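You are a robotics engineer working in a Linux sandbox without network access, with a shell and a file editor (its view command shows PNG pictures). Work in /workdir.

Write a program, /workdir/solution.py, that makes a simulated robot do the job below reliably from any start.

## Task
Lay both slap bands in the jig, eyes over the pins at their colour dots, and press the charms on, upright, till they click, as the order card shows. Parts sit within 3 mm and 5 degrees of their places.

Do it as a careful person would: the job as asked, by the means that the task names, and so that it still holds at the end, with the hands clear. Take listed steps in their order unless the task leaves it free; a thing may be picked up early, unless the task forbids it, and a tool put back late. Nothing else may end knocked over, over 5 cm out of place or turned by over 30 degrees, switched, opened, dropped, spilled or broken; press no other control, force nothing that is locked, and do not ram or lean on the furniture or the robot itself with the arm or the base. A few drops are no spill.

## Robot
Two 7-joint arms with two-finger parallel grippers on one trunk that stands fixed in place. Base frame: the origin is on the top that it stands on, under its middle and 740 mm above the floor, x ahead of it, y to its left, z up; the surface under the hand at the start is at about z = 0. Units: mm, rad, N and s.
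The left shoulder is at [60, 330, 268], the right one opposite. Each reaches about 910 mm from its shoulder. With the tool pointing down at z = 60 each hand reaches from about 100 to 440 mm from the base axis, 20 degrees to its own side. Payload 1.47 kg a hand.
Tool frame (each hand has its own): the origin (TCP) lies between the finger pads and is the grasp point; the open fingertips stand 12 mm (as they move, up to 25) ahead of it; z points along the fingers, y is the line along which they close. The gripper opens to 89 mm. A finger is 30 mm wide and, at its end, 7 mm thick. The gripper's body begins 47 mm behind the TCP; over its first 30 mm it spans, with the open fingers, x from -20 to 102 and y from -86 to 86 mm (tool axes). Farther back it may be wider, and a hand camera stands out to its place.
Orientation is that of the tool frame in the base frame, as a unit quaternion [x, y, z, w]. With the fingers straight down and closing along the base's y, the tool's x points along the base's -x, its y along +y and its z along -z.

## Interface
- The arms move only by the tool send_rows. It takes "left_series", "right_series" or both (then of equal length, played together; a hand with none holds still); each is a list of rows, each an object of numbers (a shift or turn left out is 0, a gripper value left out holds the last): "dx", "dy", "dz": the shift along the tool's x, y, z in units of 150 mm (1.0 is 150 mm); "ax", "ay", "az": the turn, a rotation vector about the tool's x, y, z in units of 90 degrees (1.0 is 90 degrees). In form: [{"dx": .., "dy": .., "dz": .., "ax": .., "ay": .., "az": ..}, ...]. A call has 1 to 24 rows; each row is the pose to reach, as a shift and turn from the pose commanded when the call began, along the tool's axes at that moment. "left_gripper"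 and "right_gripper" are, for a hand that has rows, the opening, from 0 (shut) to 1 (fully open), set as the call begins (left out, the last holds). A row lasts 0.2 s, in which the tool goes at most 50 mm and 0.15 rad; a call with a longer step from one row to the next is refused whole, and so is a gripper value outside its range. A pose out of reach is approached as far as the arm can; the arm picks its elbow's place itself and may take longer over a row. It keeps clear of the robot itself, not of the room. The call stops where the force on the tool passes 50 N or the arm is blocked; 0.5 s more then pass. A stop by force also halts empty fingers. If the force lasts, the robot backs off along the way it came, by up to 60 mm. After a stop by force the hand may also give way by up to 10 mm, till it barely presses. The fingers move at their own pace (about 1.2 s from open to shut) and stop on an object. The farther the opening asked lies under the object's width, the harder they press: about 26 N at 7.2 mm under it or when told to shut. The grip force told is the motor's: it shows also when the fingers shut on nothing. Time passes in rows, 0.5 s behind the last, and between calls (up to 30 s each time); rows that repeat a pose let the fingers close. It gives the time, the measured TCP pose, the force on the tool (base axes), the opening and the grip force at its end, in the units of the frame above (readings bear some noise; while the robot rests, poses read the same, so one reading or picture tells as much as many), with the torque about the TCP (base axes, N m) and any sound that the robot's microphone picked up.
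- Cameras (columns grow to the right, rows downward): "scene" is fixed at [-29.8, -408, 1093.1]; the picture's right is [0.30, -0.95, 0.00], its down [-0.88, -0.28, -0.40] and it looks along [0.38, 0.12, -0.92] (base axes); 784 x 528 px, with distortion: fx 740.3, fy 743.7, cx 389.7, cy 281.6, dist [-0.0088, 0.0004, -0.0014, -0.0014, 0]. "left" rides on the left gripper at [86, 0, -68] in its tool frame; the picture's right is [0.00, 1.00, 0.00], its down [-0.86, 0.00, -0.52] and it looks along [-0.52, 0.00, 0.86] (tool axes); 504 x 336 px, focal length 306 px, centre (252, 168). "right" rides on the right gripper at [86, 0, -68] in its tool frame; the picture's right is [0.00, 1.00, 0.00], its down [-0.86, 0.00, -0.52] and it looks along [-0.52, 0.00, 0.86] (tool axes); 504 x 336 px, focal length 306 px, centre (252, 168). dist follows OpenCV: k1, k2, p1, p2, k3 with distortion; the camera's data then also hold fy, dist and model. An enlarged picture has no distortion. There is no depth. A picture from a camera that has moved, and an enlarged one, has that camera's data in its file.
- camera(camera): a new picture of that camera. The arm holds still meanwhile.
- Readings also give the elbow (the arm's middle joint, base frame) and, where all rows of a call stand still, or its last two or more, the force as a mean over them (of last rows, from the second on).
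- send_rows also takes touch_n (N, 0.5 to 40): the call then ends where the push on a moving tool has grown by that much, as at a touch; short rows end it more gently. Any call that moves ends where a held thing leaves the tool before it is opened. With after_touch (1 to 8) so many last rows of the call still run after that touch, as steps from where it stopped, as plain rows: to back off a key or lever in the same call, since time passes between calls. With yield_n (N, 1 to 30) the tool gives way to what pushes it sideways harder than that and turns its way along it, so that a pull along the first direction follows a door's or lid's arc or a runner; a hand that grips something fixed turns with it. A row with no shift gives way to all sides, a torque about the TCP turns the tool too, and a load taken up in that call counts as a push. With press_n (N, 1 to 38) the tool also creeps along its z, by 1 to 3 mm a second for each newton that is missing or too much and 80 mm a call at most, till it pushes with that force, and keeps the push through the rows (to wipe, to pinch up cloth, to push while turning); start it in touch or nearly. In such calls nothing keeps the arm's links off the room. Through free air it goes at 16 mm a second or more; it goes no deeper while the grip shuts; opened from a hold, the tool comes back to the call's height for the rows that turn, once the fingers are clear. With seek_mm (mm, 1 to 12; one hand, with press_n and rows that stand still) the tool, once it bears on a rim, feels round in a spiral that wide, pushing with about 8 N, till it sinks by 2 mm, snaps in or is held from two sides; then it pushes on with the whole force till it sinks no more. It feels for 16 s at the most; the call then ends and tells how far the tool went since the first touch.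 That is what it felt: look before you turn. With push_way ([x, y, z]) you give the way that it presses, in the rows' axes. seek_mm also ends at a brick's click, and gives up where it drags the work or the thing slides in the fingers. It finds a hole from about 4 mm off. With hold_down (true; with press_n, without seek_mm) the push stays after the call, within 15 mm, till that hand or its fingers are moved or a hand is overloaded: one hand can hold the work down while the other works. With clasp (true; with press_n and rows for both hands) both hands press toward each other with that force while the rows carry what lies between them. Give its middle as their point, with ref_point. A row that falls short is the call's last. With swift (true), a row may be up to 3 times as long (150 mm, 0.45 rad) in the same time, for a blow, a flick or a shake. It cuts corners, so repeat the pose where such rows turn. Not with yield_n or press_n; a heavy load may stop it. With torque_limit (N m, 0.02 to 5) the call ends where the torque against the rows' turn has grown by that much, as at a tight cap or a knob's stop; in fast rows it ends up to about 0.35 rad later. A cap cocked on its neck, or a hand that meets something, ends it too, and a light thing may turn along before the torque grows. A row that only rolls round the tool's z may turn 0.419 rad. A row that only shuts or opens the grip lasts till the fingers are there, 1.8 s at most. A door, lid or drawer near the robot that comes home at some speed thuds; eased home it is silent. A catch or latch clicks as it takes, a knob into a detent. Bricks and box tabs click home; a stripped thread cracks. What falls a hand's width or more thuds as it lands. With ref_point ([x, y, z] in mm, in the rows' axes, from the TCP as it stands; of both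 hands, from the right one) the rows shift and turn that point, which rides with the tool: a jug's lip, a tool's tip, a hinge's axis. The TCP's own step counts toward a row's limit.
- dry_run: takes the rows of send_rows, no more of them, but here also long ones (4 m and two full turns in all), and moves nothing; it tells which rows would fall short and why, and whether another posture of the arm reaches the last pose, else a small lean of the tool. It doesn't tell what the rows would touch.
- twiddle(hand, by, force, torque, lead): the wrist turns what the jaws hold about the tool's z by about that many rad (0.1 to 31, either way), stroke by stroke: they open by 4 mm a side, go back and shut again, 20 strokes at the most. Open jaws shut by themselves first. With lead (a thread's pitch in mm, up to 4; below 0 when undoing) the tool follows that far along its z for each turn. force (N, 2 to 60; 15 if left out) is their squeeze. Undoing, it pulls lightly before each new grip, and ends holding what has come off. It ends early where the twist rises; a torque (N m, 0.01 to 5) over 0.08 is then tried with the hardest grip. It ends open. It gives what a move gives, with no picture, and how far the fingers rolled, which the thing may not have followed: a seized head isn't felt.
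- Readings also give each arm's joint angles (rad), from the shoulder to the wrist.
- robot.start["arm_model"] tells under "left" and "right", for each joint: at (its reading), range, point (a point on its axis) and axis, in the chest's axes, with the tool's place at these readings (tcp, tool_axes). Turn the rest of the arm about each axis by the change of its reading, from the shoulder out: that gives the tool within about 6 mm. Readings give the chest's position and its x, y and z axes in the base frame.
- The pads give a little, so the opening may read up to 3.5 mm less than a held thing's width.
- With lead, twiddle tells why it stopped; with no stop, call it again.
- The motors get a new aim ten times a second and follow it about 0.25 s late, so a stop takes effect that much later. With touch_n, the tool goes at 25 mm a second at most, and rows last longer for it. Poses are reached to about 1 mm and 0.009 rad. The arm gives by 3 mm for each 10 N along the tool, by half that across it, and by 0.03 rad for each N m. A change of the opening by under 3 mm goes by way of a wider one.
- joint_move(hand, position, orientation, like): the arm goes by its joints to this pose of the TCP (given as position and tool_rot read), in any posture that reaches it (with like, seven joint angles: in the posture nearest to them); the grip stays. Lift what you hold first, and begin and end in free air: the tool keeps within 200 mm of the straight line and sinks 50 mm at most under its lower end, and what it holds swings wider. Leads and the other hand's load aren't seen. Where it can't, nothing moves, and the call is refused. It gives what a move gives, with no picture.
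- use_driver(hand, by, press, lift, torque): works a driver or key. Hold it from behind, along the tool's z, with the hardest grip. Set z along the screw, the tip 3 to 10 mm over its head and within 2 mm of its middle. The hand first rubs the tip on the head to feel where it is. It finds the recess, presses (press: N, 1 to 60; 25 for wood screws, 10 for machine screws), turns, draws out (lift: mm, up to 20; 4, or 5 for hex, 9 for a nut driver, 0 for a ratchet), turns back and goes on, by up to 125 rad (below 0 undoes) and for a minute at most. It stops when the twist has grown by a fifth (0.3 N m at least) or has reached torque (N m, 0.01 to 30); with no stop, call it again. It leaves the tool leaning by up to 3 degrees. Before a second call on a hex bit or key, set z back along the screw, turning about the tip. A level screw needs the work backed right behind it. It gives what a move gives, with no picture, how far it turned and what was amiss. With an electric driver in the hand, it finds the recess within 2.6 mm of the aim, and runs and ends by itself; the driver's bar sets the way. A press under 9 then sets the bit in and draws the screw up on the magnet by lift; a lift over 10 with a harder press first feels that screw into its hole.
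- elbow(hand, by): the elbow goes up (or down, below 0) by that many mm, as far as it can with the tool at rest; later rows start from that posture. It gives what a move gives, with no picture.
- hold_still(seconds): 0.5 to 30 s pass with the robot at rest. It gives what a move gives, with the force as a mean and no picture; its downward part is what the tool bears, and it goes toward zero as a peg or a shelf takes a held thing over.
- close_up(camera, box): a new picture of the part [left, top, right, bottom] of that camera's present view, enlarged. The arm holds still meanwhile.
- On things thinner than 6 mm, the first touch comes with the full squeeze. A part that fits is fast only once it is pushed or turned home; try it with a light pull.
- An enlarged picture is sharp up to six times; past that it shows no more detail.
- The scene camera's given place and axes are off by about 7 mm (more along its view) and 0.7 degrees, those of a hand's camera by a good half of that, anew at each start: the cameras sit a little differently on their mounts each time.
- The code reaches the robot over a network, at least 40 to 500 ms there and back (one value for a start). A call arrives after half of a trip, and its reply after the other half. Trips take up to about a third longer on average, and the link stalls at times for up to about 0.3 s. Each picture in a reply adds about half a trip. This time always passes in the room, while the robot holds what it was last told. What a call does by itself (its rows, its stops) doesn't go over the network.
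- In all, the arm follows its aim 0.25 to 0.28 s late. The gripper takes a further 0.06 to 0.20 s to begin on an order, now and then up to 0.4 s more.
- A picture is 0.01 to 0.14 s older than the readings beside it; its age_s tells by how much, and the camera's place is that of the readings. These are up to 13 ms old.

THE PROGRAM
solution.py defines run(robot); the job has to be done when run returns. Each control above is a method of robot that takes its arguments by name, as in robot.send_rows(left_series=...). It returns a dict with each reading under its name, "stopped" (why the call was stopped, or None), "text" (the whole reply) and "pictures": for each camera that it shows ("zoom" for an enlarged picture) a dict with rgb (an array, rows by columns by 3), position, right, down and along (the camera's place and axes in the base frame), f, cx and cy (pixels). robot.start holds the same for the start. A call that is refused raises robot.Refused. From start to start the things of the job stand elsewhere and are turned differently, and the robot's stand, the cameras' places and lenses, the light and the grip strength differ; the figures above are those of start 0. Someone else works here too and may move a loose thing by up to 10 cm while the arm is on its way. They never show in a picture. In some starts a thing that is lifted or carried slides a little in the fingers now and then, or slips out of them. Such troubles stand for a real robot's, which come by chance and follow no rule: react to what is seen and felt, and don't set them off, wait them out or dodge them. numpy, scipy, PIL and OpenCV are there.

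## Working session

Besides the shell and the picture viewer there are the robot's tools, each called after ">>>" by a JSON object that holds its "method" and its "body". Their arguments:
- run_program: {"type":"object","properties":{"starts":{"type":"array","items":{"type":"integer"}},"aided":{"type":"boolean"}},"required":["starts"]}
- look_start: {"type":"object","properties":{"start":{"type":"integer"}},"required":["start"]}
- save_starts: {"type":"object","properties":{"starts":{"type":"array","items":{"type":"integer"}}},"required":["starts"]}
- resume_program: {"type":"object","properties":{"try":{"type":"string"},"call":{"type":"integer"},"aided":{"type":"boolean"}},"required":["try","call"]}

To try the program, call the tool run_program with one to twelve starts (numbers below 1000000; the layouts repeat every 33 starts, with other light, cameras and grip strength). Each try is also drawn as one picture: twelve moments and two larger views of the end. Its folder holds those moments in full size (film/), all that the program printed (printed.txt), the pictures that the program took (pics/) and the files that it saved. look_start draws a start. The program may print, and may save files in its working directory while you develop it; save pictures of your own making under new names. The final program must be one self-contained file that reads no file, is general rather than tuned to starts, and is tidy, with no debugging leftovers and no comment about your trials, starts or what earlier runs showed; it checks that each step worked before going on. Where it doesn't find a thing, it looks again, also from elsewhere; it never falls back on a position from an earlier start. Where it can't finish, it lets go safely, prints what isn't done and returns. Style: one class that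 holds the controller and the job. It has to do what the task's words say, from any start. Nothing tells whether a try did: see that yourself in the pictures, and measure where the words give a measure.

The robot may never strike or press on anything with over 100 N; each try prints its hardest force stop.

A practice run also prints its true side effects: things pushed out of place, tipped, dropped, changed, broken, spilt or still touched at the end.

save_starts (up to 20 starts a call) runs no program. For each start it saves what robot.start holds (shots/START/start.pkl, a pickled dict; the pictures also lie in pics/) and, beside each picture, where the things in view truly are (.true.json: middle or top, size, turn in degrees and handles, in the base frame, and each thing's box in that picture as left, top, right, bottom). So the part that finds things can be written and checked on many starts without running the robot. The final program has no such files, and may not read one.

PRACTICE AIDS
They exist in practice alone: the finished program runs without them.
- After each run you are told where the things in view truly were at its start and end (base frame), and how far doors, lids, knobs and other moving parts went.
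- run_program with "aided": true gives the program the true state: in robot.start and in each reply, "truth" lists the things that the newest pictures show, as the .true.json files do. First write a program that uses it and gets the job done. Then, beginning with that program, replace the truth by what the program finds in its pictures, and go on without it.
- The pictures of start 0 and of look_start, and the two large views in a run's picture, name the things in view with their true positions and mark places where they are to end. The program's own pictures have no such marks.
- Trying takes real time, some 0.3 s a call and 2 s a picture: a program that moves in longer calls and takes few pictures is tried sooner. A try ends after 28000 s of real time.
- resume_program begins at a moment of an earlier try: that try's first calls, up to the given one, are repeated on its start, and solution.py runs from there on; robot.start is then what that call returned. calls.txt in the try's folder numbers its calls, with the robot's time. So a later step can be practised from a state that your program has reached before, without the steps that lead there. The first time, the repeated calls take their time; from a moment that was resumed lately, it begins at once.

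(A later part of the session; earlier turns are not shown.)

```bash
cd /workdir && cat src/h_job.py
```

```text
    # ------------------------------------------------------------ taking and leaving things

    def plans(self, hand, grasp, release, opening, cost, **more):
        """Yields the plan to carry a thing between these tool poses, if the hand can do so."""
        posture = self.posture_for(hand, grasp, release)
        if all(self.within(hand, pose, opening, posture) for pose in (grasp, release)):
            tight = max(0.0, 1 - min(self.slack(hand, pose, posture) for pose in (grasp, release)) / 15)
            yield Thing(hand=hand, grasp=grasp, release=release, opening=opening, posture=posture,
                        cost=cost + tight + 0.8 * abs(posture), **more)

    def choose(self, plans):
        def cost(plan):
            poses = self.pose(plan.hand), plan.grasp, plan.release
            rolls = [self.roll(plan.hand, pose, plan.posture) for pose in poses]
            return plan.cost + 0.2 * np.abs(np.diff(rolls)).sum() + 0.6 * (plan.hand != self.hand)

        return min(plans, key=cost, default=None)

    def hover(self, plan, height=HOVER):
        self.use(plan.hand)
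        self.travel(raised(plan.grasp, height - plan.grasp[2, 3]), plan.opening, plan.grasp, plan.posture)

    def take(self, thing, points, grasp, opening, width, shortfall=2.2):
        """Comes down on a thing, to the grasp or a touch at most this far above it, and shuts the fingers."""
        self.move(raised(grasp, 14), 30, opening=opening)
        self.settle(raised(grasp, 14), [(0, 0, 0)], 1.2)
        for _ in range(3):
            if not self.move(grasp, 3, touch_n=5.0) or abs(self.pose()[2, 3] - grasp[2, 3]) < 1.0:
                break
        blocked = self.now['stopped'] and self.pose()[2, 3] - grasp[2, 3] > shortfall
        if not blocked:
            self.grip(width - 8)
        if blocked or abs(self.opening() - width + 0.5) > 3:
            self.barred += [(hand, grasp @ level((0, 0, 0), turn)) for hand, turn in product(SIDE, (0, np.pi))]
            self.leads.append(thing)
            self.grip(opening)
            raise RuntimeError('the fingers came down on something' if blocked else 'the thing is not in the fingers')
        self.held = Thing(grasp=inv(self.pose()) @ thing, points=points, width=width, opening=opening)
        self.held.grasp[1, 3] = 0

    def let_go(self):
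        opening, self.held = self.held.opening, None
        self.grip(opening)
        self.move(raised(self.aim[self.hand], 20), 10)

    def free_places(self, held, hand, near, pitch=0.0):
        """Tool poses that set a held thing down on bare table, those near this point first."""
        places = MAP[::13, ::13].reshape(-1, 2)
        places = places[on_map(self.room, places) > 38]
        others = np.reshape([charm.pose[:2, 3] for charm in self.charms + self.fallen], (-1, 2))
        load = carry(held.grasp, held.points)
        lowest = carry(tool((0, 0, 0), 0, pitch), np.vstack([load, finger_corners(held.width, 1)]))[:, 2].min()
        for place in places[np.argsort(norm(places - near[:2], axis=1))]:
            if (norm(others - place, axis=1) > 50).all() and not self.over_jig((*place, 0), 42):
                for roll in rad([120, -120, 90, -90, 150, -150] if pitch else [0, 60, -60, 120, -120]):
                    pose = tool((0, 0, 0.5 - lowest), self.bearing(hand, frame((*place, 0))) + roll, pitch)
                    pose[:2, 3] = place - carry(pose, load.mean(0))[:2]
                    body = carry(pose, np.vstack([hand_corners(held.opening), WRIST]))
                    if (on_map(self.room, carry(pose, load)).min() > 10
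                            and on_map(self.room, body[body[:, 2] < 45]).min() > 0
                            and self.within(hand, pose, held.opening, 0, load)):
                        yield pose

    def set_down(self, release):
        """Puts the held thing on the table and returns where it was left."""
        self.travel(raised(release, 22), onward=release)
        self.move(raised(release, -0.5), 3, touch_n=3.0)
        if self.pose()[2, 3] - release[2, 3] > 6:
            self.room = np.minimum(self.room, norm(MAP - release[:2, 3], axis=2))
            raise RuntimeError('the place was not free')
        left = self.pose() @ self.held.grasp
        self.let_go()
        return level((*left[:2, 3], 0), heading(left))

    def put_aside(self, near):
        """Leaves the held thing on a free place near this point, to be looked for there."""
        release = next(self.free_places(self.held, self.hand, near), None)
        if release is None:
            raise LookupError('no free place is left on the table')
        self.leads.append(self.set_down(release))

    def recover(self):
        """Leaves the working hand empty and off the work after a step has failed."""
        for attempt in range(5):
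            try:
                if self.held and attempt < 3:
                    self.put_aside(self.pose()[:3, 3])
                elif self.held:
                    self.leads.append(self.pose())
                    self.move(raised(self.pose(), 20 - self.pose()[2, 3]), 3, touch_n=3.0)
                    self.let_go()
                self.rise(HOVER)
                return
            except Exception as trouble:
                print('While recovering:', trouble)

    # ------------------------------------------------------------ bands

    @staticmethod
    def band_hold(band, x, yaw):
        """The tool pose, in a band's frame, that takes it by its edges; the fingertips pass it where they can."""
        backed = abs(abs(x) - RIDGE_X) < 22 or min(abs(band[2, 3] - BAND_THICK - floor) for floor in (0, JIG_TOP)) < 1.5
        return tool((x, 0, tip_reach(BAND_WIDTH) - BAND_THICK - (0.9 if backed else 2.3)), yaw)

    def band_plans(self, band, lane):
        for hand, x, yaw in product(SIDE, BAND_HOLDS, (0, np.pi)):
            hold = self.band_hold(band, x, yaw)
            cost = abs(x) / 50 + 0.3 * (x * np.cos(yaw) > 0) + 0.8 * (abs(abs(x) - RIDGE_X) < 22)
            yield from self.plans(hand, band @ hold, self.lane_pose(lane) @ hold, BAND_OPENING, cost, x=x, yaw=yaw)

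    def lay_band(self, lane):
        """Finds a lane's band, takes it by its edges and lays it."""
        band, lane.band = self.find_band(lane) if lane.band is None else lane.band, None
        if tilt(band) > np.pi / 2:
            self.turn_band(band)
            return
        band = level(band[:3, 3], heading(band)) if abs(band[2, 0]) < rad(2) and tilt(band) < LEANING else band
        plan = self.choose(self.band_plans(band, lane))
        if plan is None:
            raise LookupError('no hand reaches both the band and its lane')
        self.hover(plan, 120)
        view = self.look()
        found = self.fit_band([view], lane, band, (2, 2, 1.5, .5, .5, 1))
        if found.score < 0.5 or apart(found.pose, band) > 5:
            self.leads.append(band)
            raise RuntimeError('the band is no longer where it was seen')
        floors = [JIG_TOP] if self.over_jig(found.pose[:3, 3]) else [0.0, REST_TOP]
        band = laid_flat(view, found.pose, np.add(floors, BAND_THICK))
        self.take(band, BAND_BODY, band @ self.band_hold(band, plan.x, plan.yaw), BAND_OPENING, BAND_WIDTH)
        if not any(self.seat_band(lane, feel) for feel in (False, False, True, True)):
            raise RuntimeError('the band did not go down over its pin')
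        lane.laid = True
        self.let_go()

    def turn_band(self, band):
        """Turns over a band that has fallen on its face: one hand lifts it and the other lays it down."""
        back = level(carry(band, (0, 0, -BAND_THICK)), heading(band)) @ frame(turn=(0, -np.arcsin(band[2, 0]), 0))
        plan = self.choose(plan for hand, x, yaw in product(SIDE, BAND_HOLDS, (0, np.pi))
                           for pose in [back @ tool((x, 0, tip_reach(BAND_WIDTH) - 12), yaw)]
                           for plan in self.plans(hand, pose, pose, BAND_OPENING, abs(x) / 50))
        if plan is None:
            raise LookupError('no hand reaches the fallen band')
        self.hover(plan)
        self.take(back, BAND_BODY, plan.grasp, BAND_OPENING, BAND_WIDTH, 7.5)
        self.hand_over()
        self.put_aside(self.workplace(self.hand))

    def hand_over(self):
        """Holds the band upright between the arms, where the other hand takes it from its other face."""
        giver, held = self.hand, self.held
        offset = np.copysign(56.0, held.grasp[0, 3])
        waiting = {hand: tool((350, side * 170, 220), -side * np.pi / 2) for hand, side in SIDE.items()}
        giving = tool((350, SIDE[giver] * 20, 220 - offset / 2), heading(waiting[giver]), np.pi / 2)
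        taking = giving @ frame((offset, 0, held.grasp[2, 3] - 6.5 + tip_reach(BAND_WIDTH)), (np.pi, 0, 0))
        self.travel(waiting[giver], posture=0)
        self.travel(giving)
        with self.other_hand():
            self.travel(waiting[self.hand], BAND_OPENING, posture=0)
            self.travel(taking @ frame((0, 0, -60)))
            self.move(taking @ frame((0, 0, -20)), 20)
            self.settle(taking @ frame((0, 0, -20)), [(0, 0, 0)], 1.2)
            if self.move(taking, 4, touch_n=4.0):
                self.grip(BAND_WIDTH - 8)
        if abs(self.opening(OTHER[giver]) - BAND_WIDTH) < 3.5:
            self.hand, held.grasp = OTHER[giver], inv(self.pose(OTHER[giver])) @ self.pose() @ held.grasp
        with self.other_hand():
            self.grip(BAND_OPENING)
            self.move(self.aim[self.hand] @ frame((0, 0, -70)), 20)
            self.move(waiting[self.hand])
            self.park(self.hand)
        self.move(waiting[self.hand])
        if self.hand == giver:
            raise RuntimeError('the other hand did not get hold of the band')

    def seat_band(self, lane, feel):
        """Measures the held band and the jig, then lowers the eye over the pin. Returns whether it went down."""
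        above = raised(self.lane_pose(lane), 70) @ inv(self.held.grasp)
        inward, ahead = -lane.y * self.jig[:3, 1], (50 + self.held.grasp[0, 3]) * above[:3, 0]
        stations = [frame(shift) @ above for shift in (inward + ahead, ahead, inward)]
        posture = self.posture[self.hand]
        self.travel(next((pose for pose in stations if self.slack(self.hand, pose, posture) > 5), above))
        view = self.look()
        guess = view.tool @ self.held.grasp
        fits = [self.fit_band([view], lane, guess @ frame((slid, 0, 0)), (3, 1.5, 1, .4, 2, 2))
                for slid in (0, -6, 6, -12, 12)]
        band = max(fits, key=lambda result: result.score - apart(result.pose, guess) / 100)
        if band.score < 0.5:
            raise RuntimeError('the band is not seen in the hand')
        self.held.grasp = inv(view.tool) @ band.pose
        hide(view, carry(band.pose, BAND_BODY), 1.5)
        self.follow_jig(view)
        seated = self.lane_pose(lane) @ inv(self.held.grasp)
        lowest = JIG_TOP + tip_reach(BAND_WIDTH)
        seated = raised(seated, max(0.0, lowest - seated[2, 3]))
        self.travel(raised(seated, 11), onward=seated)
        self.settle(raised(seated, 11), carry(self.held.grasp, [(EYE_X, 0, 0), (GUIDES[0, 0], 0, 0)]), 0.45)
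        self.move(raised(seated, -0.5), 1.5, touch_n=3.0)
        if feel and self.pose()[2, 3] - seated[2, 3] > 2.2:
            self.play({self.hand: [self.aim[self.hand]] * 2}, press_n=4.0, seek_mm=3.0)
        return self.pose()[2, 3] - seated[2, 3] < 2.2

    def check_band(self, lane):
        """Looks from both sides whether a band and its charms lie right; where the band does not, notes how it lies."""
        views, verdicts, ends = [], [], np.array([(EYE_X, 0, 0), (GUIDES[0, 0], 0, 0)])
        for side in (1, -1):
            across = heading(self.jig) + side * np.pi / 2
            views.append(self.look_down_on(self.lane_pose(lane)[:3, 3], 220, across, 2 * np.pi, 0.0))
            self.follow_jig(views[-1])
            found = self.laid_band(views[-1], lane, 0.7)
            misses = carry(inv(self.lane_pose(lane)) @ found.pose, ends) - ends
            verdicts.append(found.agree[0] > 0.6 and max(end_marks(found)) >= 5 and np.abs(misses).max() < 2.0)
        filled = [slot for slot in self.slots if slot.lane is lane and slot.charm]
        lane.laid = lane.done = any(verdicts) if filled else all(verdicts)
        for slot in filled:
            askew = self.measure_on_stud(slot, self.slot_pose(slot))
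            slot.done = slot.done and askew is not None and abs(askew) < rad(3.5)
        if not lane.done:
            found = self.fit_band(views, lane, self.lane_pose(lane), (4, 4, 3, 2, 2, 2), (7, 5, 3, 2, 1, 0.7))
            if found.score > 0.6 and min(end_marks(found)) >= 5:
                lane.band = found.pose
            else:
                self.leads.append(self.lane_pose(lane))

    # ------------------------------------------------------------ bringing charms

    def jig_points(self, near):
        """Points (x, y, top) of the jig and of all that stands on it round a place, but for a stud right there."""
        points = [lattice(np.linspace(-140, 140, 71), np.linspace(-75, 75, 31), [0])]
        points += [guide + lattice((-4, 0, 4), (-3.5, 3.5), [4]) for guide in GUIDES]
        for lane in self.lanes:
            points += [lattice(np.arange(-114, 115, 4), lane.y + np.array([-12, 0, 12]), [BAND_THICK])]
            points += [disc_points((EYE_X, lane.y), 8.0, [2.5])]
        for slot in self.slots:
            if apart(self.slot_pose(slot), near) > 8:
                top, radii = (BAND_THICK + CHARM_THICK, (5, 10)) if slot.charm else (BAND_THICK + 5, [3])
                points.append(disc_points((slot.x, slot.lane.y), top, radii))
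        points = carry(self.jig, np.vstack(points))
        return points[norm(points[:, :2] - near[:2, 3], axis=1) < 45]

    def obstacles(self, charm):
        gaps = norm(self.spots[:, :2] - charm.pose[:2, 3], axis=1)
        others = [disc_points(place, BOARD_TOP + CHARM_THICK) for place in self.spots[(gaps > 20) & (gaps < 60)]]
        return np.vstack([charm.clutter, self.jig_points(charm.pose)] + others)

    @staticmethod
    def charm_grasp(charm, yaw, offset=0.0, pitch=0.0):
        """The tool pose that takes a charm at this pose with this yaw, the charm this far off the pads' middle."""
        middle = carry(charm, CHARM_MIDDLE)
        tips = middle[2] - 2.0 if tilt(charm) < LEANING else max(middle[2] - 2.0, BOARD_TOP + 1.5)
        return tool((*middle[:2], tips + 8 * abs(pitch)), yaw, pitch) @ frame((-offset, 0, -tip_reach(CHARM_WIDTH)))

    def holds(self, slot):
        """The ways in which a hand could hold a charm that sits on this stud; across the band is best."""
        seat, holds = self.slot_pose(slot), []
        obstacles = self.jig_points(seat)
        for turn, offset in product(rad(np.arange(0, 360, 15)), (0, 6, -6)):
            pose = self.charm_grasp(seat, heading(seat) + turn, offset)
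            if not underfoot(pose, obstacles):
                cost = 0.6 * abs(np.sin(turn)) + abs(offset) / 8
< truncated lines 261-302 >
... charm, slots):
        """The next move of a charm: onto a stud, else to where it can go onto one, else nearer to the hand for it."""
        def ready(moved):
            return any(self.charm_plans(moved, holds[:6]))

        def handy(moved):
            return NEAR < norm(self.spoke(setter, moved.pose)) < FAR - 100

        holds = sorted((hold for slot in slots for hold in self.holds(slot)), key=lambda hold: hold.cost)
        if not holds:
            raise LookupError('no hand reaches the stud')
        setter, near = holds[0].hand, self.workplace(holds[0].hand)
        plan = (self.choose(self.charm_plans(charm, holds))
                or self.choose(plan for hand in SIDE for plan in self.relay_plans(charm, hand, near, ready))
                or not handy(charm) and self.choose(self.relay_plans(charm, OTHER[setter], near, handy)))
        if not plan:
            raise LookupError('no hand can take this charm to its stud')
        return plan

    def forget(self, charm):
        self.charms = [other for other in self.charms if other is not charm]
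        self.spots = self.spots[norm(self.spots[:, :2] - charm.pose[:2, 3], axis=1) > 20]

    def bring_charm(self, charm, slots):
        """Sets a charm on one of these studs, by way of a free place if need be."""
        looks = 0
        for _ in range(10):
            plan = self.plan_charm(charm, slots)
            there = apart(self.pose(), plan.grasp) < 30 and norm(turn_between(self.pose(), plan.grasp)) < 0.6
            if looks and there and plan.hand == self.hand and plan.posture == self.posture[self.hand]:
                self.forget(charm)
                self.take(charm.pose, CHARM_BODY, plan.grasp, CHARM_OPENING, CHARM_WIDTH)
                if plan.slot:
                    self.seat_charm(charm, plan)
                    return
                charm, looks = self.charm_at(charm.design, self.set_down(plan.release)), 0
                self.charms.append(charm)
                continue
            self.hover(plan)
            if looks < 2:
                self.forget(charm)
                expected, charm, looks = charm.pose, self.measure_charm(charm.design, charm.pose[:3, 3]), looks + 1
                if charm is None:
                    self.leads.append(expected)
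                    raise RuntimeError('a charm is no longer where it was seen')
                for slot in self.slots:
                    if slot.design is charm.design and not slot.charm and apart(self.slot_pose(slot), charm.pose) < 2.5:
                        slot.charm = charm
                        return
                self.charms.append(charm)
        raise RuntimeError('the charm could not be brought into a good grasp')

    def tip_plans(self, charm):
        """Ways to take a fallen charm and let it go on a free place, tipped toward lying face up."""
        obstacles, middle, lean = self.obstacles(charm), carry(charm.pose, CHARM_MIDDLE), tilt(charm.pose)
        if lean > np.pi - LEANING:
            turns, pitches, bite = np.arange(0, 360, 30), (-13, 64), (3, 0.2)
        elif lean > rad(120):
            turns, pitches, bite = (0, 180), (0, 60), (4, 1.5)
        else:
            turns, pitches, bite = (0, 180), (0, 50), (5, 4.0)
        for hand, turn in product(SIDE, turns):
            grasp = tool(middle, facing(charm.pose) + rad(turn), rad(pitches[0]))
            grasp = grasp @ frame((bite[0], 0, bite[1] - tip_reach(CHARM_WIDTH)))
            cost = underfoot(grasp, obstacles) / 3 + 6 * (len(turns) == 2 and turn > 0)
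            if self.within(hand, grasp, CHARM_OPENING, self.posture_for(hand, grasp)):
                releases = self.free_places(self.would_hold(grasp, charm), hand, self.workplace(hand), rad(pitches[1]))
                for release in islice(releases, 12):
                    yield from self.plans(hand, grasp, release, CHARM_OPENING, cost)

    def right_charm(self, charm):
        """Looks from two sides at a charm that has fallen on its edge or its face, and tips it on by a quarter turn."""
        views, ahead = [], facing(charm.pose)
        for turn in (0, np.pi):
            middle = carry(charm.pose, CHARM_MIDDLE)
            top = self.look_down_on(middle, 190, ahead + turn, 2 * np.pi, rad(-10))
            views.append(self.look(middle, 3.0))
        charm.pose = find_fallen(views, middle)
        if charm.pose is None:
            raise RuntimeError('what seemed a fallen charm is none')
        lift = min(CHARM_LEVELS - CHARM_THICK - carry(charm.pose, CHARM_BODY)[:, 2].min(), key=abs)
        charm.pose = raised(charm.pose, lift * (abs(lift) < 3.4))
        charm.clutter = self.clutter(top, charm.pose)
        plan = self.choose(self.tip_plans(charm))
        if plan is None:
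            raise LookupError('no hand can tip the fallen charm')
        self.hover(plan)
        self.forget(charm)
        self.take(charm.pose, CHARM_BODY, plan.grasp, CHARM_OPENING, CHARM_WIDTH)
        self.leads.append(self.set_down(plan.release))

    # ------------------------------------------------------------ putting charms on

    def find_stud(self, slot, held=None):
        """The pose in which this stud's charm is to end, from a picture of its band under the hand."""
        view = self.look()
        if held is not None:
            hide(view, carry(held, CHARM_BODY))
        found = self.laid_band(view, slot.lane)
        seat = level(carry(found.pose, (slot.x, 0, CHARM_THICK)), heading(found.pose))
        if found.agree[0] < 0.6 or found.score < 0.3 or apart(seat, self.slot_pose(slot)) > 4:
            slot.lane.done = False
            raise RuntimeError('the band is not seen in its place')
        self.note_jig(frame(0.5 * (seat - self.slot_pose(slot))[:3, 3]) @ self.jig)
        return seat

    @staticmethod
    def askew(design, pose, seat):
        return wrap(heading(pose) - heading(seat), 2 * np.pi / design.folds)

    def measure_held(self, charm):
        """Measures how the charm sits in the fingers; if it has slid, its height and lean are left free."""
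        guess = self.pose() @ self.held.grasp
        view = self.look(guess[:3, 3], 4.0)
        found = refit(view, charm, guess, (1.5, 1.5, .1, .5, .5, 4), (2.0, 1.2, 0.7, 0.5, 0.4))
        if not found.sure or found.score < 0.7 or apart(found.pose, guess) > 1.8:
            guesses = [frame(view.tool[:3, :3] @ slid) @ guess for slid in lattice((-4, 0, 4), [0], (0, 3))]
            found = max((refit(view, charm, pose, (3, 3, 3, 8, 8, 8)) for pose in guesses),
                        key=lambda result: result.score)
        if not found.sure or tilt(found.pose) > LEANING:
            raise RuntimeError('the charm has shifted in the fingers')
        self.held.grasp = inv(view.tool) @ found.pose
        return found.pose

    def seat_charm(self, charm, plan):
        """Lowers the held charm onto its stud, upright, and lets go of it."""
        seated, self.stud = plan.release, plan.slot
        self.stud.clicked = False
        for _ in range(3):
            self.travel(raised(seated, 48), onward=seated)
            held = self.measure_held(charm)
            seat = self.find_stud(self.stud, held)
            charm.pose = level(seat[:3, 3], heading(held) - self.askew(charm.design, held, seat))
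            seated = charm.pose @ inv(self.held.grasp)
            if underfoot(seated, self.jig_points(seat), 0.0):
                raise RuntimeError('the charm has turned in the fingers')
            self.move(raised(seated, 8), 15)
            self.settle(raised(seated, 8), [self.held.grasp[:3, 3]], 0.5)
            self.move(raised(seated, -0.5), 1.2, touch_n=4.0)
            if not self.stud.clicked and self.pose()[2, 3] - seated[2, 3] > 2.5:
                self.play({self.hand: [self.aim[self.hand]] * 2}, press_n=6.0, seek_mm=3.0)
            if self.stud.clicked or self.pose()[2, 3] - seated[2, 3] < 2.5:
                self.stud.charm = charm
                self.let_go()
                return
        raise RuntimeError('the charm did not go down over its stud')

    def measure_on_stud(self, slot, seat):
        """By how much the charm on this stud stands askew, or None if it is not seen there."""
        charm, view = slot.charm, self.look(seat[:3, 3], 4.0)
        guesses = [level(seat[:3, 3], heading(charm.pose) + turn) for turn in rad([0, 12, -12, 24, -24, 36, -36])]
        found = max((refit(view, charm, pose, (2, 2, .3, .5, .5, 8)) for pose in guesses),
                    key=lambda result: result.likeness + result.score)
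        if not found.sure or apart(found.pose, seat) > 3:
            return None
        flat = level(found.pose[:3, 3], heading(found.pose))
        flat = flat @ upright(view, flat @ charm.printed, charm.design)
        charm.pose = level((*flat[:2, 3], seat[2, 3]), heading(flat))
        return self.askew(charm.design, flat, seat)

    def twist(self, charm, hold, by):
        """Turns a charm on its stud."""
        start, end = (self.charm_grasp(charm.pose, heading(hold.grasp) + side * by / 2, hold.offset)
                      for side in (-1, 1))
        self.take(charm.pose, CHARM_BODY, start, CHARM_OPENING, CHARM_WIDTH)
        self.move(end @ inv(start) @ self.aim[self.hand], torque_limit=0.3)
        charm.pose = level(charm.pose[:3, 3], heading(charm.pose) + by)
        self.let_go()

    def press(self, charm, hold, force):
        """Presses a charm down with the shut fingertips."""
        touching = tool(charm.pose[:3, 3], heading(hold.grasp)) @ frame((-0.4 * hold.offset, 0, -tip_reach(0)))
        self.move(raised(touching, 12), 15, opening=0.0)
        self.move(raised(touching, 3), 5)
        self.move(raised(touching, -force / 2.2), 1.5, touch_n=force)
        self.move(raised(self.aim[self.hand], 12), 6)

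    def fasten(self, slot):
        """Sees to it that the charm on this stud stands upright and has clicked."""
        pushes, self.stud = list(PUSHES), slot
        for _ in range(8):
            hold = self.choose(self.holds(slot))
            if hold is None:
                raise LookupError('no hand reaches the charm on its stud')
            self.hover(hold, hold.grasp[2, 3] + 48)
            askew = self.measure_on_stud(slot, self.find_stud(slot))
            if askew is None:
                slot.charm = None
                self.leads.append(self.slot_pose(slot))
                raise RuntimeError('the charm is not seen on its stud')
            if abs(askew) > rad(2.6 if slot.clicked and not slot.design.round else 2.0):
                self.twist(slot.charm, hold, -np.clip(askew, -rad(24), rad(24)))
            elif slot.clicked:
                slot.done, slot.failures = True, 0
                return
            elif pushes:
                self.press(slot.charm, hold, pushes.pop(0))
            else:
                break
        raise RuntimeError('the charm would not stand upright' if slot.clicked else 'the charm did not click')

    def next_charm(self, slots):
        """Deals with a charm that the order still needs: first one astray on the jig, then those for cramped studs."""
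        def room(slot):
            return min(NEAR, *(norm(self.spoke(hand, self.slot_pose(slot))) for hand in SIDE))

        def rank(charm):
            return (not self.over_jig(charm.pose[:3, 3]),
                    min(room(slot) for slot in slots if slot.design is charm.design),
                    norm(self.spoke(self.hand, charm.pose)) > FAR,
                    apart(charm.pose, self.jig))

        charm = min((c for c in self.charms if any(slot.design is c.design for slot in slots)), key=rank, default=None)
        if self.fallen and self.tips < 2 * ATTEMPTS and (charm is None or self.over_jig(self.fallen[-1].pose[:3, 3])):
            self.tips += 1
            self.right_charm(self.fallen.pop())
            return
        if charm is None:
            self.survey(for_charms=True)
            for slot in slots:
                slot.failures += 2 * all(other.design is not slot.design for other in self.charms)
            return
        slots = [slot for slot in slots if slot.design is charm.design]
        for slot in slots:
            slot.failures += 1
        self.bring_charm(charm, [slot for slot in slots if room(slot) == min(map(room, slots))])
        for slot in slots:
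            slot.failures = 0

    # ------------------------------------------------------------ the whole job

    def step(self):
        """Does the next thing that is missing. Returns False when nothing is left that can be done."""
        lanes = [lane for lane in self.lanes if not lane.done and (lane.laid or lane.failures < ATTEMPTS)]
        slots = [slot for slot in self.slots if slot.lane.done and not slot.done and slot.failures < ATTEMPTS]
        loose = [slot for slot in slots if slot.charm]
        if not self.jig_known:
            self.find_jig()
        elif not self.slots:
            self.read_card()
        elif len(self.calibrated) < 2:
            self.calibrate(min(set(SIDE) - self.calibrated, key=lambda hand: hand != self.hand))
        elif self.table is None:
            self.map_table()
        elif lanes:
            lanes[0].failures += not lanes[0].laid
            (self.check_band if lanes[0].laid else self.lay_band)(lanes[0])
        elif loose:
            loose[0].failures += 2
            self.fasten(loose[0])
        elif slots and self.leads:
            self.search(self.leads.pop()[:3, 3])
        elif slots:
            self.next_charm(slots)
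        elif not self.reviewed:
            self.reviewed = True
            for part in self.lanes + self.slots:
                part.failures = 0
            for lane in self.lanes:
                lane.done = False
        else:
            return False
        return True

    def run(self):
        setbacks = record = 0
        while setbacks < 20:
            try:
                if not self.step():
                    break
            except Exception as trouble:
                print('Setback:', trouble)
                setbacks += 1
                self.recover()
                if isinstance(trouble, LookupError):
                    self.barred.clear()
            progress = sum(part.done for part in self.lanes + self.slots)
            if progress > record:
                setbacks, record = 0, progress
        for hand in SIDE:
            try:
                self.park(hand)
            except Exception as trouble:
                print('While parking:', trouble)
        missing = [] if self.slots else ['reading the order card']
        missing += [f'band {index + 1}' for index, lane in enumerate(self.lanes) if not lane.done]
        missing += [f'charm {index % 7 + 1} of band {index // 7 + 1}'
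                    for index, slot in enumerate(self.slots) if not slot.done]
        print('Not done: ' + ', '.join(missing) if missing else 'Both bands are laid and all charms are on.')


def run(robot):
    Bracelets(robot).run()
```

```bash
cd /workdir && L=runs/029_start183/log.txt; grep -n "find_stud BAND\|Setback\|check_band True\|check_band False" $L | cut -c1-170; sed -n 765,791p $L | cut -c1-200; grep -n "def laid_band" -A22 src/*.py; grep -n "def fit_band" -A14 src/g_find.py
```

```text
104:   check_band True cpu0.1
164:   check_band True cpu0.1
289:   fit find_stud BAND 335.1 -275.7 23.3 y10.69 t0.1 d[ 0.5 -0.   0.3] s0.83 [1.0, 0.5, 1.0, 0.0, 0.0, 0.9, 0.8, 0.8, 0.0]
297:   fit find_stud BAND 335.3 -275.0 23.4 y10.75 t0.1 d[0.6 0.9 0.4] s0.87 [1.0, 0.4, 0.0, 1.0, 1.0, 1.0, 0.8, 0.8, 0.0]
313:   fit find_stud BAND 335.9 -275.6 23.4 y10.56 t0.1 d[0.8 0.1 0.4] s0.82 [1.0, 0.4, 0.0, 1.0, 0.9, 1.0, 0.9, 0.6, 0.0]
335:   fit find_stud BAND 321.8 -204.9 23.0 y10.65 t0.0 d[-0.9  0.4 -0. ] s0.90 [1.0, 0.0, 0.0, 0.0, 0.0, 0.6, 1.0, 1.0, 0.0]
343:   fit find_stud BAND 321.6 -205.1 23.1 y10.66 t0.1 d[-0.7 -0.2  0.1] s0.79 [1.0, 0.0, 0.0, 0.0, 0.0, 0.5, 0.6, 0.0, 1.0]
359:   fit find_stud BAND 321.6 -204.5 23.1 y10.84 t0.1 d[-0.3  0.2  0.1] s0.90 [1.0, 0.0, 0.0, 0.0, 0.0, 0.6, 1.0, 0.0, 1.0]
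382:   fit find_stud BAND 335.1 -275.4 23.1 y10.51 t0.1 d[ 0.6 -0.5  0.1] s0.96 [1.0, 0.0, 0.0, 0.0, 0.0, 0.8, 1.0, 1.0, 1.0]
390:   fit find_stud BAND 334.9 -275.3 23.0 y10.63 t0.0 d[ 0.1 -0.3  0. ] s1.00 [1.0, 0.0, 0.0, 0.0, 0.0, 1.0, 1.0, 1.0, 0.0]
412:   fit find_stud BAND 334.8 -275.4 23.1 y10.69 t0.0 d[ 0.  -0.6  0.1] s1.00 [1.0, 0.0, 0.0, 1.0, 1.0, 0.0, 0.0, 1.0, 0.0]
422:   fit find_stud BAND 335.4 -275.3 23.1 y10.89 t0.0 d[ 0.6 -0.2  0.1] s0.93 [1.0, 0.0, 0.0, 0.6, 0.0, 1.0, 1.0, 1.0, 0.0]
444:   fit find_stud BAND 334.9 -275.3 23.0 y10.89 t0.0 d[-0.2  0.1 -0. ] s0.95 [1.0, 0.0, 0.0, 0.0, 0.0, 0.9, 1.0, 0.0, 0.0]
451:   fit find_stud BAND 334.9 -274.7 23.1 y10.68 t0.0 d[0.  0.4 0.1] s1.00 [1.0, 0.0, 0.0, 0.0, 0.0, 1.0, 0.0, 1.0, 0.0]
479:   fit find_stud BAND 320.7 -204.4 23.0 y10.81 t0.0 d[-1.5 -0.3  0. ] s0.87 [1.0, 0.7, 0.8, 0.0, 0.0, 1.0, 1.0, 0.0, 0.5]
487:   fit find_stud BAND 320.8 -204.1 23.1 y10.68 t0.0 d[-0.6  0.1  0.1] s0.87 [1.0, 0.8, 0.8, 1.0, 1.0, 0.0, 0.7, 0.0, 0.0]
510:   fit find_stud BAND 321.6 -203.8 23.0 y10.69 t0.0 d[0.5 0.2 0. ] s1.00 [1.0, 0.0, 0.0, 1.0, 1.0, 0.0, 0.0, 0.0, 0.0]
517:   fit find_stud BAND 321.9 -205.1 23.1 y10.67 t0.0 d[ 0.4 -1.   0.1] s0.92 [1.0, 0.8, 0.9, 0.0, 1.0, 0.0, 0.0, 0.0, 0.0]
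535:   fit find_stud BAND 321.3 -205.1 23.0 y10.66 t0.0 d[-0.4 -0.2  0. ] s0.92 [1.0, 0.8, 0.9, 0.0, 1.0, 0.0, 0.0, 0.0, 0.0]
551:   fit find_stud BAND 321.1 -204.9 23.0 y10.66 t0.0 d[-0.3  0.3  0. ] s0.94 [1.0, 0.8, 1.0, 0.0, 1.0, 0.0, 0.0, 0.0, 0.0]
577:   fit find_stud BAND 321.7 -205.7 23.1 y10.22 t0.0 d[ 0.2 -0.5  0.1] s0.72 [1.0, 0.5, 1.0, 0.0, 0.0, 0.0, 0.4, 0.0, 0.0]
584:   fit find_stud BAND 321.6 -205.8 23.2 y10.23 t0.0 d[ 0.  -0.4  0.2] s0.76 [1.0, 0.5, 0.0, 0.0, 1.0, 0.0, 0.6, 0.0, 0.0]
608:   fit find_stud BAND 334.5 -274.6 23.1 y10.26 t0.0 d[0.5 1.9 0.1] s0.85 [1.0, 0.0, 0.0, 0.6, 0.0, 0.0, 0.0, 1.0, 0.0]
616:   fit find_stud BAND 335.3 -274.5 23.1 y10.23 t0.0 d[1.1 0.9 0.1] s0.74 [1.0, 0.0, 0.0, 0.8, 0.0, 0.5, 0.0, 0.0, 0.0]
632:   fit find_stud BAND 335.4 -274.5 23.1 y10.24 t0.0 d[0.6 0.4 0.1] s0.69 [1.0, 0.0, 0.0, 0.5, 0.0, 0.6, 0.0, 0.0, 0.0]
655:   fit find_stud BAND 321.4 -205.5 23.2 y10.23 t0.1 d[-1.3 -1.4  0.2] s0.92 [1.0, 0.8, 0.0, 0.0, 1.0, 0.0, 0.9, 0.0, 0.0]
663:   fit find_stud BAND 322.4 -204.9 23.2 y10.31 t0.1 d[ 0.4 -0.3  0.2] s0.86 [1.0, 0.6, 0.0, 0.0, 0.0, 0.0, 1.0, 0.0, 0.0]
687:   fit find_stud BAND 322.3 -204.4 23.2 y10.36 t0.1 d[0.2 0.4 0.2] s0.89 [1.0, 0.6, 0.0, 0.0, 0.0, 0.0, 1.0, 0.0, 1.0]
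696:   fit find_stud BAND 322.4 -204.5 23.2 y10.33 t0.1 d[0.2 0.  0.2] s0.86 [1.0, 0.6, 0.0, 0.0, 0.0, 0.0, 0.0, 0.0, 1.0]
719:   fit find_stud BAND 335.2 -274.8 23.0 y10.28 t0.0 d[ 0.3  0.5 -0. ] s0.86 [1.0, 0.6, 0.0, 0.0, 0.0, 1.0, 0.0, 0.0, 0.0]
728:   fit find_stud BAND 334.5 -275.0 23.0 y10.17 t0.0 d[-0.6  0.1 -0. ] s0.86 [1.0, 0.6, 0.0, 1.0, 0.0, 0.0, 0.0, 0.0, 0.0]
750:   fit find_stud BAND 335.0 -275.7 23.0 y10.13 t0.0 d[ 0.1 -0.6 -0. ] s1.00 [1.0, 0.0, 0.0, 1.0, 0.0, 0.0, 0.0, 0.0, 0.0]
758:   fit find_stud BAND 334.9 -276.1 23.0 y10.11 t0.0 d[-0.2 -0.8 -0. ] s0.79 [1.0, 0.6, 0.0, 0.0, 0.0, 0.0, 0.0, 0.0, 0.0]
782:   fit find_stud BAND 321.6 -204.2 23.0 y10.38 t0.0 d[-0.4  0.7 -0. ] s1.00 [1.0, 0.0, 0.0, 0.0, 0.0, 0.0, 0.0, 0.0, 1.0]
790:   fit find_stud BAND 320.7 -203.9 23.0 y10.16 t0.0 d[-1.   0.7  0. ] s0.39 [0.4, 0.0, 0.0, 0.0, 0.0, 0.0, 0.0, 0.0, 0.0]
791:Setback: the band is not seen in its place
864:   check_band True cpu0.9
867:   fit find_stud BAND 320.3 -203.9 23.0 y10.15 t0.0 d[-0.6  1.3  0. ] s0.28 [0.3, 0.0, 0.0, 0.0, 0.0, 0.0, 0.0, 0.0, 0.0]
868:Setback: the band is not seen in its place
941:   check_band True cpu0.9
944:   fit find_stud BAND 320.4 -203.6 23.0 y10.06 t0.0 d[-0.2  1.7  0. ] s0.25 [0.2, 0.0, 0.0, 0.0, 0.0, 0.0, 0.0, 0.0, 0.0]
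945:Setback: the band is not seen in its place
1020:   check_band True cpu0.9
1094:   check_band True cpu1.1
1168:   check_band True cpu0.9
1171:   fit find_stud BAND 320.7 -203.9 23.0 y10.25 t0.0 d[-0.8  1.   0. ] s0.22 [0.2, 0.0, 0.0, 0.0, 0.0, 0.0, 0.0, 0.0, 0.0]
1172:Setback: the band is not seen in its place
1245:   check_band True cpu0.9
1248:   fit find_stud BAND 320.7 -203.7 23.0 y10.09 t0.0 d[-0.1  1.3  0. ] s0.34 [0.3, 0.0, 0.0, 0.0, 0.0, 0.0, 0.0, 0.0, 0.0]
1249:Setback: the band is not seen in its place
1324:   check_band True cpu0.9
1327:   fit find_stud BAND 320.4 -203.8 23.0 y10.08 t0.0 d[-0.3  1.5  0. ] s0.42 [0.4, 0.0, 0.0, 0.0, 0.0, 0.0, 0.0, 0.0, 0.0]
1328:Setback: the band is not seen in its place
1401:   check_band True cpu0.9
   refit 288.4 -284.4 34.0 y10.37 t0.3 d[ 0.6 -0.4  1. ] s1.00 like0.99 [1.0, 1.0, 1.0, 1.0, 1.0]
   refit 288.4 -284.4 34.0 y9.92 t0.3 d[0.6 0.5 1. ] s1.00 like0.99 [1.0, 1.0, 1.0, 1.0, 1.0]
   measure_on_stud slot8 d5 askew-0.12 off[ 0.7 -0.3] clickedTrue cpu0.2
   plan_charm d0 right p0 cost0.8 slot6 416.7 -729.9 30.0 y-99.30 t0.0 > 406.8 -189.6 51.4 y10.20 t0.0 cpu0.0
#556 t718.9 hover/travel R15 [416.6, -730.2, 98.3] F[0.1, 0.3, 0.0] w31.9 {'gripper': 0.36} 
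#557 pic bring_charm/measure_charm right [165, 84, 333, 196]
   charm 0 415.0 -736.4 11.9 y-99.35 t0.0 s0.995 k1.028 [ 0.12 -0.02]
   plan_charm d0 right p0 cost0.8 slot6 416.2 -729.6 28.4 y-99.35 t0.0 > 406.8 -189.6 51.4 y10.20 t0.0 cpu0.0
#558 t720.8 bring_charm/take R3 [416.0, -728.2, 45.6] F[-0.5, -0.1, 0.0] w31.9 {'gripper': 0.36} 
#559 t722.0 take/settle R2 [416.7, -730.1, 42.1] F[0.1, -0.3, -0.1] w31.9  
#560 t724.0 bring_charm/take R6 [416.7, -730.2, 27.3] F[-0.2, 0.1, 0.7] w31.9 {'touch_n': 5.0} 
#561 t725.1 bring_charm/take R2 [416.2, -730.4, 28.5] F[0.5, -0.2, 0.0] w31.9 {'touch_n': 5.0} 
#562 t727.2 take/grip R1 [415.9, -730.5, 28.6] F[0.3, 0.3, 0.4] w20.0 {'gripper': 0.13} 
#564 t731.9 seat_charm/travel R18 [406.3, -189.9, 98.5] F[0.3, -0.5, -0.2] w20.0  
#565 pic seat_charm/measure_held right [185, 177, 311, 261]
   refit 410.5 -188.7 80.1 y11.03 t1.2 d[-0.6  0.3  0.2] s0.89 like0.78 [1.0, 0.9, 0.8]
#566 pic seat_charm/find_stud right [0, 0, 504, 336]
   fit find_stud BAND 321.6 -204.2 23.0 y10.38 t0.0 d[-0.4  0.7 -0. ] s1.00 [1.0, 0.0, 0.0, 0.0, 0.0, 0.0, 0.0, 0.0, 1.0]
#567 t734.3 bring_charm/seat_charm R4 [408.2, -188.2, 60.3] F[0.5, -0.5, 0.2] w20.0  
#568 t736.2 bring_charm/seat_charm R9 [409.1, -187.7, 56.6] F[-0.2, -0.3, 1.6] w20.0 {'touch_n': 4.0} ["stopped in row 6 (right hand): the force on the tool changed by as much as was asked; the comman
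#569 t740.7 bring_charm/seat_charm R2 [406.3, -187.4, 51.5] F[0.1, -0.3, 0.8] w20.0 {'press_n': 6.0, 'seek_mm': 3.0} ['the right tool went since the first touch: [-2.8, 0.0, -4.7]', 'heard: snap', 'st
#570 t742.0 let_go/grip R1 [406.3, -187.4, 51.4] F[-0.2, 0.5, 0.1] w32.3 {'gripper': 0.36} 
#571 t743.6 seat_charm/let_go R4 [407.2, -187.4, 71.6] F[0.6, -0.3, 0.1] w32.3  
#573 t745.0 hover/travel R2 [406.1, -190.0, 99.9] F[-0.1, -0.5, 0.8] w32.3 {'gripper': 0.36} 
#574 pic fasten/find_stud right [0, 0, 504, 336]
   fit find_stud BAND 320.7 -203.9 23.0 y10.16 t0.0 d[-1.   0.7  0. ] s0.39 [0.4, 0.0, 0.0, 0.0, 0.0, 0.0, 0.0, 0.0, 0.0]
Setback: the band is not seen in its place
src/g_find.py:165:    def laid_band(self, view, lane, height_spread=0.2):
src/g_find.py-166-        """Fits a band that is thought to lie flat in its lane."""
src/g_find.py-167-        spread = (2, 2, height_spread, .1, .1, 1)
src/g_find.py-168-        return self.fit_band([view], lane, self.lane_pose(lane), spread, (4, 2.5, 1.5, 1, 0.7), LAID_BAND)
src/g_find.py-169-
src/g_find.py-170-    def search(self, place):
src/g_find.py-171-        """Looks for charms round a place where one was lost."""
src/g_find.py-172-        self.scan(self.look_down_on(np.r_[place[:2], CHARM_THICK], 340), place)
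src/g_find.py-173-
src/g_find.py-174-    def scan(self, view, near=None):
src/g_find.py-175-        """Enlarges each spot of this view that may be a charm and notes the charms of the order."""
src/g_find.py-176-        hide(view, carry(self.card, CARD_FACE), 8)
src/g_find.py-177-        places, strengths = spots(view, CHARM_WIDTH, CHARM_THICK)
src/g_find.py-178-        wanted = (on_map(self.table, places) > 0.5) & (strengths > (0.05 if self.surveys < 3 else 0.035))
src/g_find.py-179-        for base in self.base.values():
src/g_find.py-180-            wanted &= norm(places[:, :2] - base, axis=1) > 80
src/g_find.py-181-        if near is not None:
src/g_find.py-182-            wanted &= norm(places[:, :2] - near[:2], axis=1) < 170
src/g_find.py-183-        self.spots = np.vstack([self.spots, places[wanted & (strengths > 0.075)]])
src/g_find.py-184-        taken = [self.slot_pose(slot)[:3, 3] for slot in self.slots if slot.charm]
src/g_find.py-185-
src/g_find.py-186-        def known(place):
src/g_find.py-187-            pixel, distance = project(view, place)
143:    def fit_band(self, views, lane, guess, spread, reaches=(5, 3, 2, 1, 0.7), model=BAND):
144-        """Fits a lane's band, leaving out the charms that are on it."""
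145-        views = [Thing(**{**vars(view), 'clear': view.clear.copy()}) for view in views]
146-        for view, slot in product(views, self.slots):
147-            if slot.charm and slot.lane is lane:
148-                hide(view, carry(guess @ frame((slot.x, 0, CHARM_THICK)), CHARM_BODY), 1.0)
149-        return fit(views, Thing(**vars(model), colour=lane.colour), guess, spread, reaches)
150-
151-    def follow_jig(self, view):
152-        """Updates the jig's pose, for it slides under small pushes."""
153-        for reaches in ((3, 2, 1, 0.7), (12, 8, 5, 3, 2, 1, 0.7)):
154-            found = fit([view], JIG, self.jig, (reaches[0], reaches[0], .3, .1, .1, reaches[0] / 3), reaches)
155-            if found.score > 0.55 or (found.agree[1:] > 0.55).sum() >= 3:
156-                self.note_jig(found.pose)
157-                return
```

```bash
cd /workdir && cat /tmp/show.py | head -30; python3 /tmp/show.py 029_start183:566,574; cat src/b_vision.py
```

```text
import sys; sys.path.insert(0,'/workdir/dev')
from lib import *
def show(items,cols=3,out='/workdir/v/a.png'):
    ims=[]
    for run,ns in items:
        R=rec(run,set(ns))
        for n in ns:
            im=bgr(R,n); im=cv2.resize(im,(504,336),interpolation=cv2.INTER_AREA); cv2.putText(im,f'{run[-2:]} #{n}',(4,16),0,0.55,(0,0,255),2); ims.append(im)
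    while len(ims)%cols: ims.append(np.zeros_like(ims[0]))
    cv2.imwrite(out,np.vstack([np.hstack(ims[i:i+cols]) for i in range(0,len(ims),cols)]))
if __name__=='__main__':
    show([(a.split(':')[0],[int(x) for x in a.split(':')[1].split(',')]) for a in sys.argv[1:]])


# ---------------------------------------------------------------- pictures

def project(view, points):
    """Pixel places and depths of points given in the base frame."""
    seen = carry(inv(view.eye), points)
    depth = np.maximum(seen[..., 2], 1.0)
    return seen[..., :2] / depth[..., None] * view.f + view.centre, depth


def ground(view, pixels, z):
    """Where the rays of these pixels meet the level z."""
    flat = (np.asarray(pixels, float) - view.centre) / view.f
    rays = np.concatenate([flat, np.ones_like(flat[..., :1])], -1) @ view.eye[:3, :3].T
    return view.eye[:3, 3] + rays * (z - view.eye[2, 3]) / np.minimum(rays[..., 2:], -1e-3)


def at_height(view, pose, z):
    """The pose shifted along its line of sight to this height."""
    return frame(ground(view, project(view, pose[:3, 3])[0], z) - pose[:3, 3]) @ pose


def sample(image, pixels):
    pixels = np.asarray(pixels, np.float32)
    rows = pixels if pixels.ndim == 3 else pixels.reshape(1, -1, 2)
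    values = cv2.remap(image, rows, None, cv2.INTER_LINEAR)
    return values.reshape(pixels.shape[:-1] + image.shape[2:])


def visible(view, pixels):
    return sample(view.clear, pixels) > 0.99


def hide(view, points, margin=2.0):
    """Leaves the convex body with these corners out of all later measurements in this view."""
    pixels, depth = project(view, points)
    rim = np.vstack([pixels + np.outer(margin * view.f / depth, way) for way in product((-1, 1), repeat=2)])
    cv2.fillConvexPoly(view.clear, cv2.convexHull(np.clip(rim, -3e4, 3e4).astype(np.int32)), 0.0)


SHADED = np.float32([1, 1, 1, 2.5])


def tint(rgb):
    """Colour coordinates in which shade counts for little (and for more, once multiplied by SHADED)."""
    rgb = np.asarray(rgb, np.float32) + 10
    total = rgb.sum(-1, keepdims=True)
    return np.concatenate([rgb / total, 0.07 * np.log(total)], -1)


def camera_pose(picture):
    axes = Rotation.from_matrix(np.c_[picture['right'], picture['down'], picture['along']])
    return frame(picture['position'], axes.as_rotvec())


def make_view(picture, told, seat):
    """A picture made ready for measuring; seat is how its camera truly sits against the pose told for it."""
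    rgb = np.asarray(picture['rgb'], np.float32)
    return Thing(rgb=rgb, tint=tint(cv2.GaussianBlur(rgb, (0, 0), 0.6)), told=told, eye=told @ seat,
                 f=picture['f'], centre=np.array([picture['cx'], picture['cy']]) - 0.5,
                 clear=np.ones(rgb.shape[:2], np.float32))


def trace(view, pose, part):
    """Points along a part's outline as this view sees it, and its directions there (object frame)."""
    points, rays = part.points, carry(pose, part.points) - view.eye[:3, 3]
    if part.convex:
        shadow = rays[:, :2] / np.maximum(-rays[:, 2:], 1.0) * 100
        points = points[cv2.convexHull(shadow.astype(np.float32), returnPoints=False)[:, 0]]
    steps = np.roll(points, -1, 0) - points
    lengths = norm(steps, axis=1) + 1e-9
    run = np.r_[0, np.cumsum(lengths)]
    count = int(np.clip(run[-1] * view.f / norm(rays.mean(0)) / 2.5, 12, 240))
    at = (np.arange(count) + 0.5) * run[-1] / count
    index = np.searchsorted(run, at) - 1
    ways = steps[index] / lengths[index, None]
    return points[index] + ways * (at - run[index])[:, None], ways * part.sign


def find_edges(view, pose, model, reach):
    """Looks across the model's outlines, up to reach mm, for the place where its colour ends."""
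    pixels, _ = project(view, carry(pose, model.body))
    pixels = pixels[visible(view, pixels)]
    colour = getattr(model, 'colour', None)
    if len(pixels) >= (3 if colour is None else 10):
        colour = np.median(sample(view.tint, pixels), 0)
    if colour is None:
        return None
    traces = [trace(view, pose, part) for part in model.parts]
    points, ways = (np.vstack(column) for column in zip(*traces))
    parts = np.repeat(np.arange(len(traces)), [len(t[0]) for t in traces])
    pixels, depth = project(view, carry(pose, points))
    along = project(view, carry(pose, points + 0.1 * ways))[0] - pixels
    normals = np.c_[-along[:, 1], along[:, 0]] / (norm(along, axis=1, keepdims=True) + 1e-9)
    scale = view.f / depth
    span = np.maximum(reach * scale, 2.5)
    offsets = np.linspace(-1.4, 1.4, 29)
    lines = pixels[:, None] + normals[:, None] * (span[:, None] * offsets)[..., None]
    keep = visible(view, lines[:, 7:22]).all(1)
    if keep.sum() < 8:
        return None
    colours = sample(view.tint, lines[keep])
    foreign = np.minimum(norm(colours - colour, axis=2), 0.3)
    if hasattr(model, 'contrast'):
        foreign = sample(view.rgb, lines[keep]) @ model.contrast
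        foreign *= 0.3 / max(np.median(np.ptp(foreign, axis=1)), 1.0)
    rise = ndimage.gaussian_filter1d(foreign, 1.3, axis=1, order=1)
    change = norm(ndimage.gaussian_filter1d(colours * SHADED, 1.3, axis=1, order=1), axis=2)
    rise = np.where(np.array([part.crease for part in model.parts])[parts[keep], None], change, rise)
    rise *= ndimage.minimum_filter1d(visible(view, lines[keep]), 5, axis=1)
    best = 4 + np.argmax((rise * (1 - 0.3 * offsets ** 2))[:, 4:-4], 1)
    before, peak, after = (rise[np.arange(len(best)), best + k] for k in (-1, 0, 1))
    between = np.clip(0.5 * (before - after) / np.minimum(before - 2 * peak + after, -1e-9), -1, 1)
    found = pixels[keep] + normals[keep] * ((offsets[best] + 0.1 * between) * span[keep])[:, None]
    return Thing(view=view, points=points[keep], normals=normals[keep], found=found, parts=parts[keep],
                 scale=scale[keep], span=span[keep], sharp=peak > 0.004)


def fit(views, model, guess, spread, reaches=(6, 4, 2.5, 1.5, 1, 0.7), calibrate=False):
    """Fits a part's pose to its outlines in the views.

    spread tells how far the pose may lie from the guess (three shifts and three turns in the part's
    axes, the turns in degrees). With calibrate, the camera's seat on its mount is fitted too.
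    The result holds the share of each outline that agrees with the pictures, and the points that do.
    """
    prior = np.r_[spread[:3], rad(spread[3:]), 0.5, [3.0, 3.0, 6.0] * calibrate, [0.01] * 3 * calibrate]
    weights = np.array([part.weight for part in model.parts])
    state = np.zeros(len(prior))

    def unpack(x):
        seat = frame(x[7:10], x[10:]) if calibrate else np.eye(4)
        return guess @ frame(x[:3], x[3:6]), seat

    def misses(x):
        pose, seat = unpack(x)
        result = []
        for e, eye in edges:
            seen = carry(inv(eye @ seat) @ pose, e.points)
            pixels = seen[:, :2] / seen[:, 2:] * e.view.f + e.view.centre
            result.append(((pixels - e.found) * e.normals).sum(1) + x[6])
        return np.concatenate(result)

    for reach in reaches:
        pose, seat = unpack(state)
        edges = [(find_edges(Thing(**{**vars(v), 'eye': v.eye @ seat}), pose, model, reach), v.eye) for v in views]
        edges = [(e, eye) for e, eye in edges if e]
        if not edges:
            return Thing(pose=guess, seat=np.eye(4), agree=0 * weights, seen=0 * weights,
                         matched=np.empty((0, 3)), score=0.0)
        points, parts, scale, span, sharp = (np.concatenate([getattr(e, name) for e, _ in edges])
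                                             for name in ('points', 'parts', 'scale', 'span', 'sharp'))
        trust = sharp * weights[parts] / (0.8 ** 2 + (0.15 * scale) ** 2)
        miss = misses(state)
        slopes = np.stack([misses(state + 1e-3 * step) - miss for step in np.diag(prior)], 1) * 1e3
        change = np.zeros(len(prior))
        for width in (0.8, 0.4, 0.25, 0.2):
            weight = trust / (1 + ((miss + slopes @ change) / (width * span)) ** 2)
            change = -np.linalg.solve(slopes.T * weight @ slopes + np.eye(len(prior)),
                                      slopes.T * weight @ miss + state / prior)
        state = state + change * prior
    good = sharp & (np.abs(misses(state)) < 0.7 + 0.3 * scale)
    seen = np.bincount(parts, minlength=len(weights))
    agree = np.bincount(parts, good, len(weights)) / np.maximum(seen, 1)
    pose, seat = unpack(state)
    return Thing(pose=pose, seat=seat, agree=agree, seen=seen, matched=points[good],
                 score=float(np.average(agree, weights=np.minimum(seen, 12))))
```

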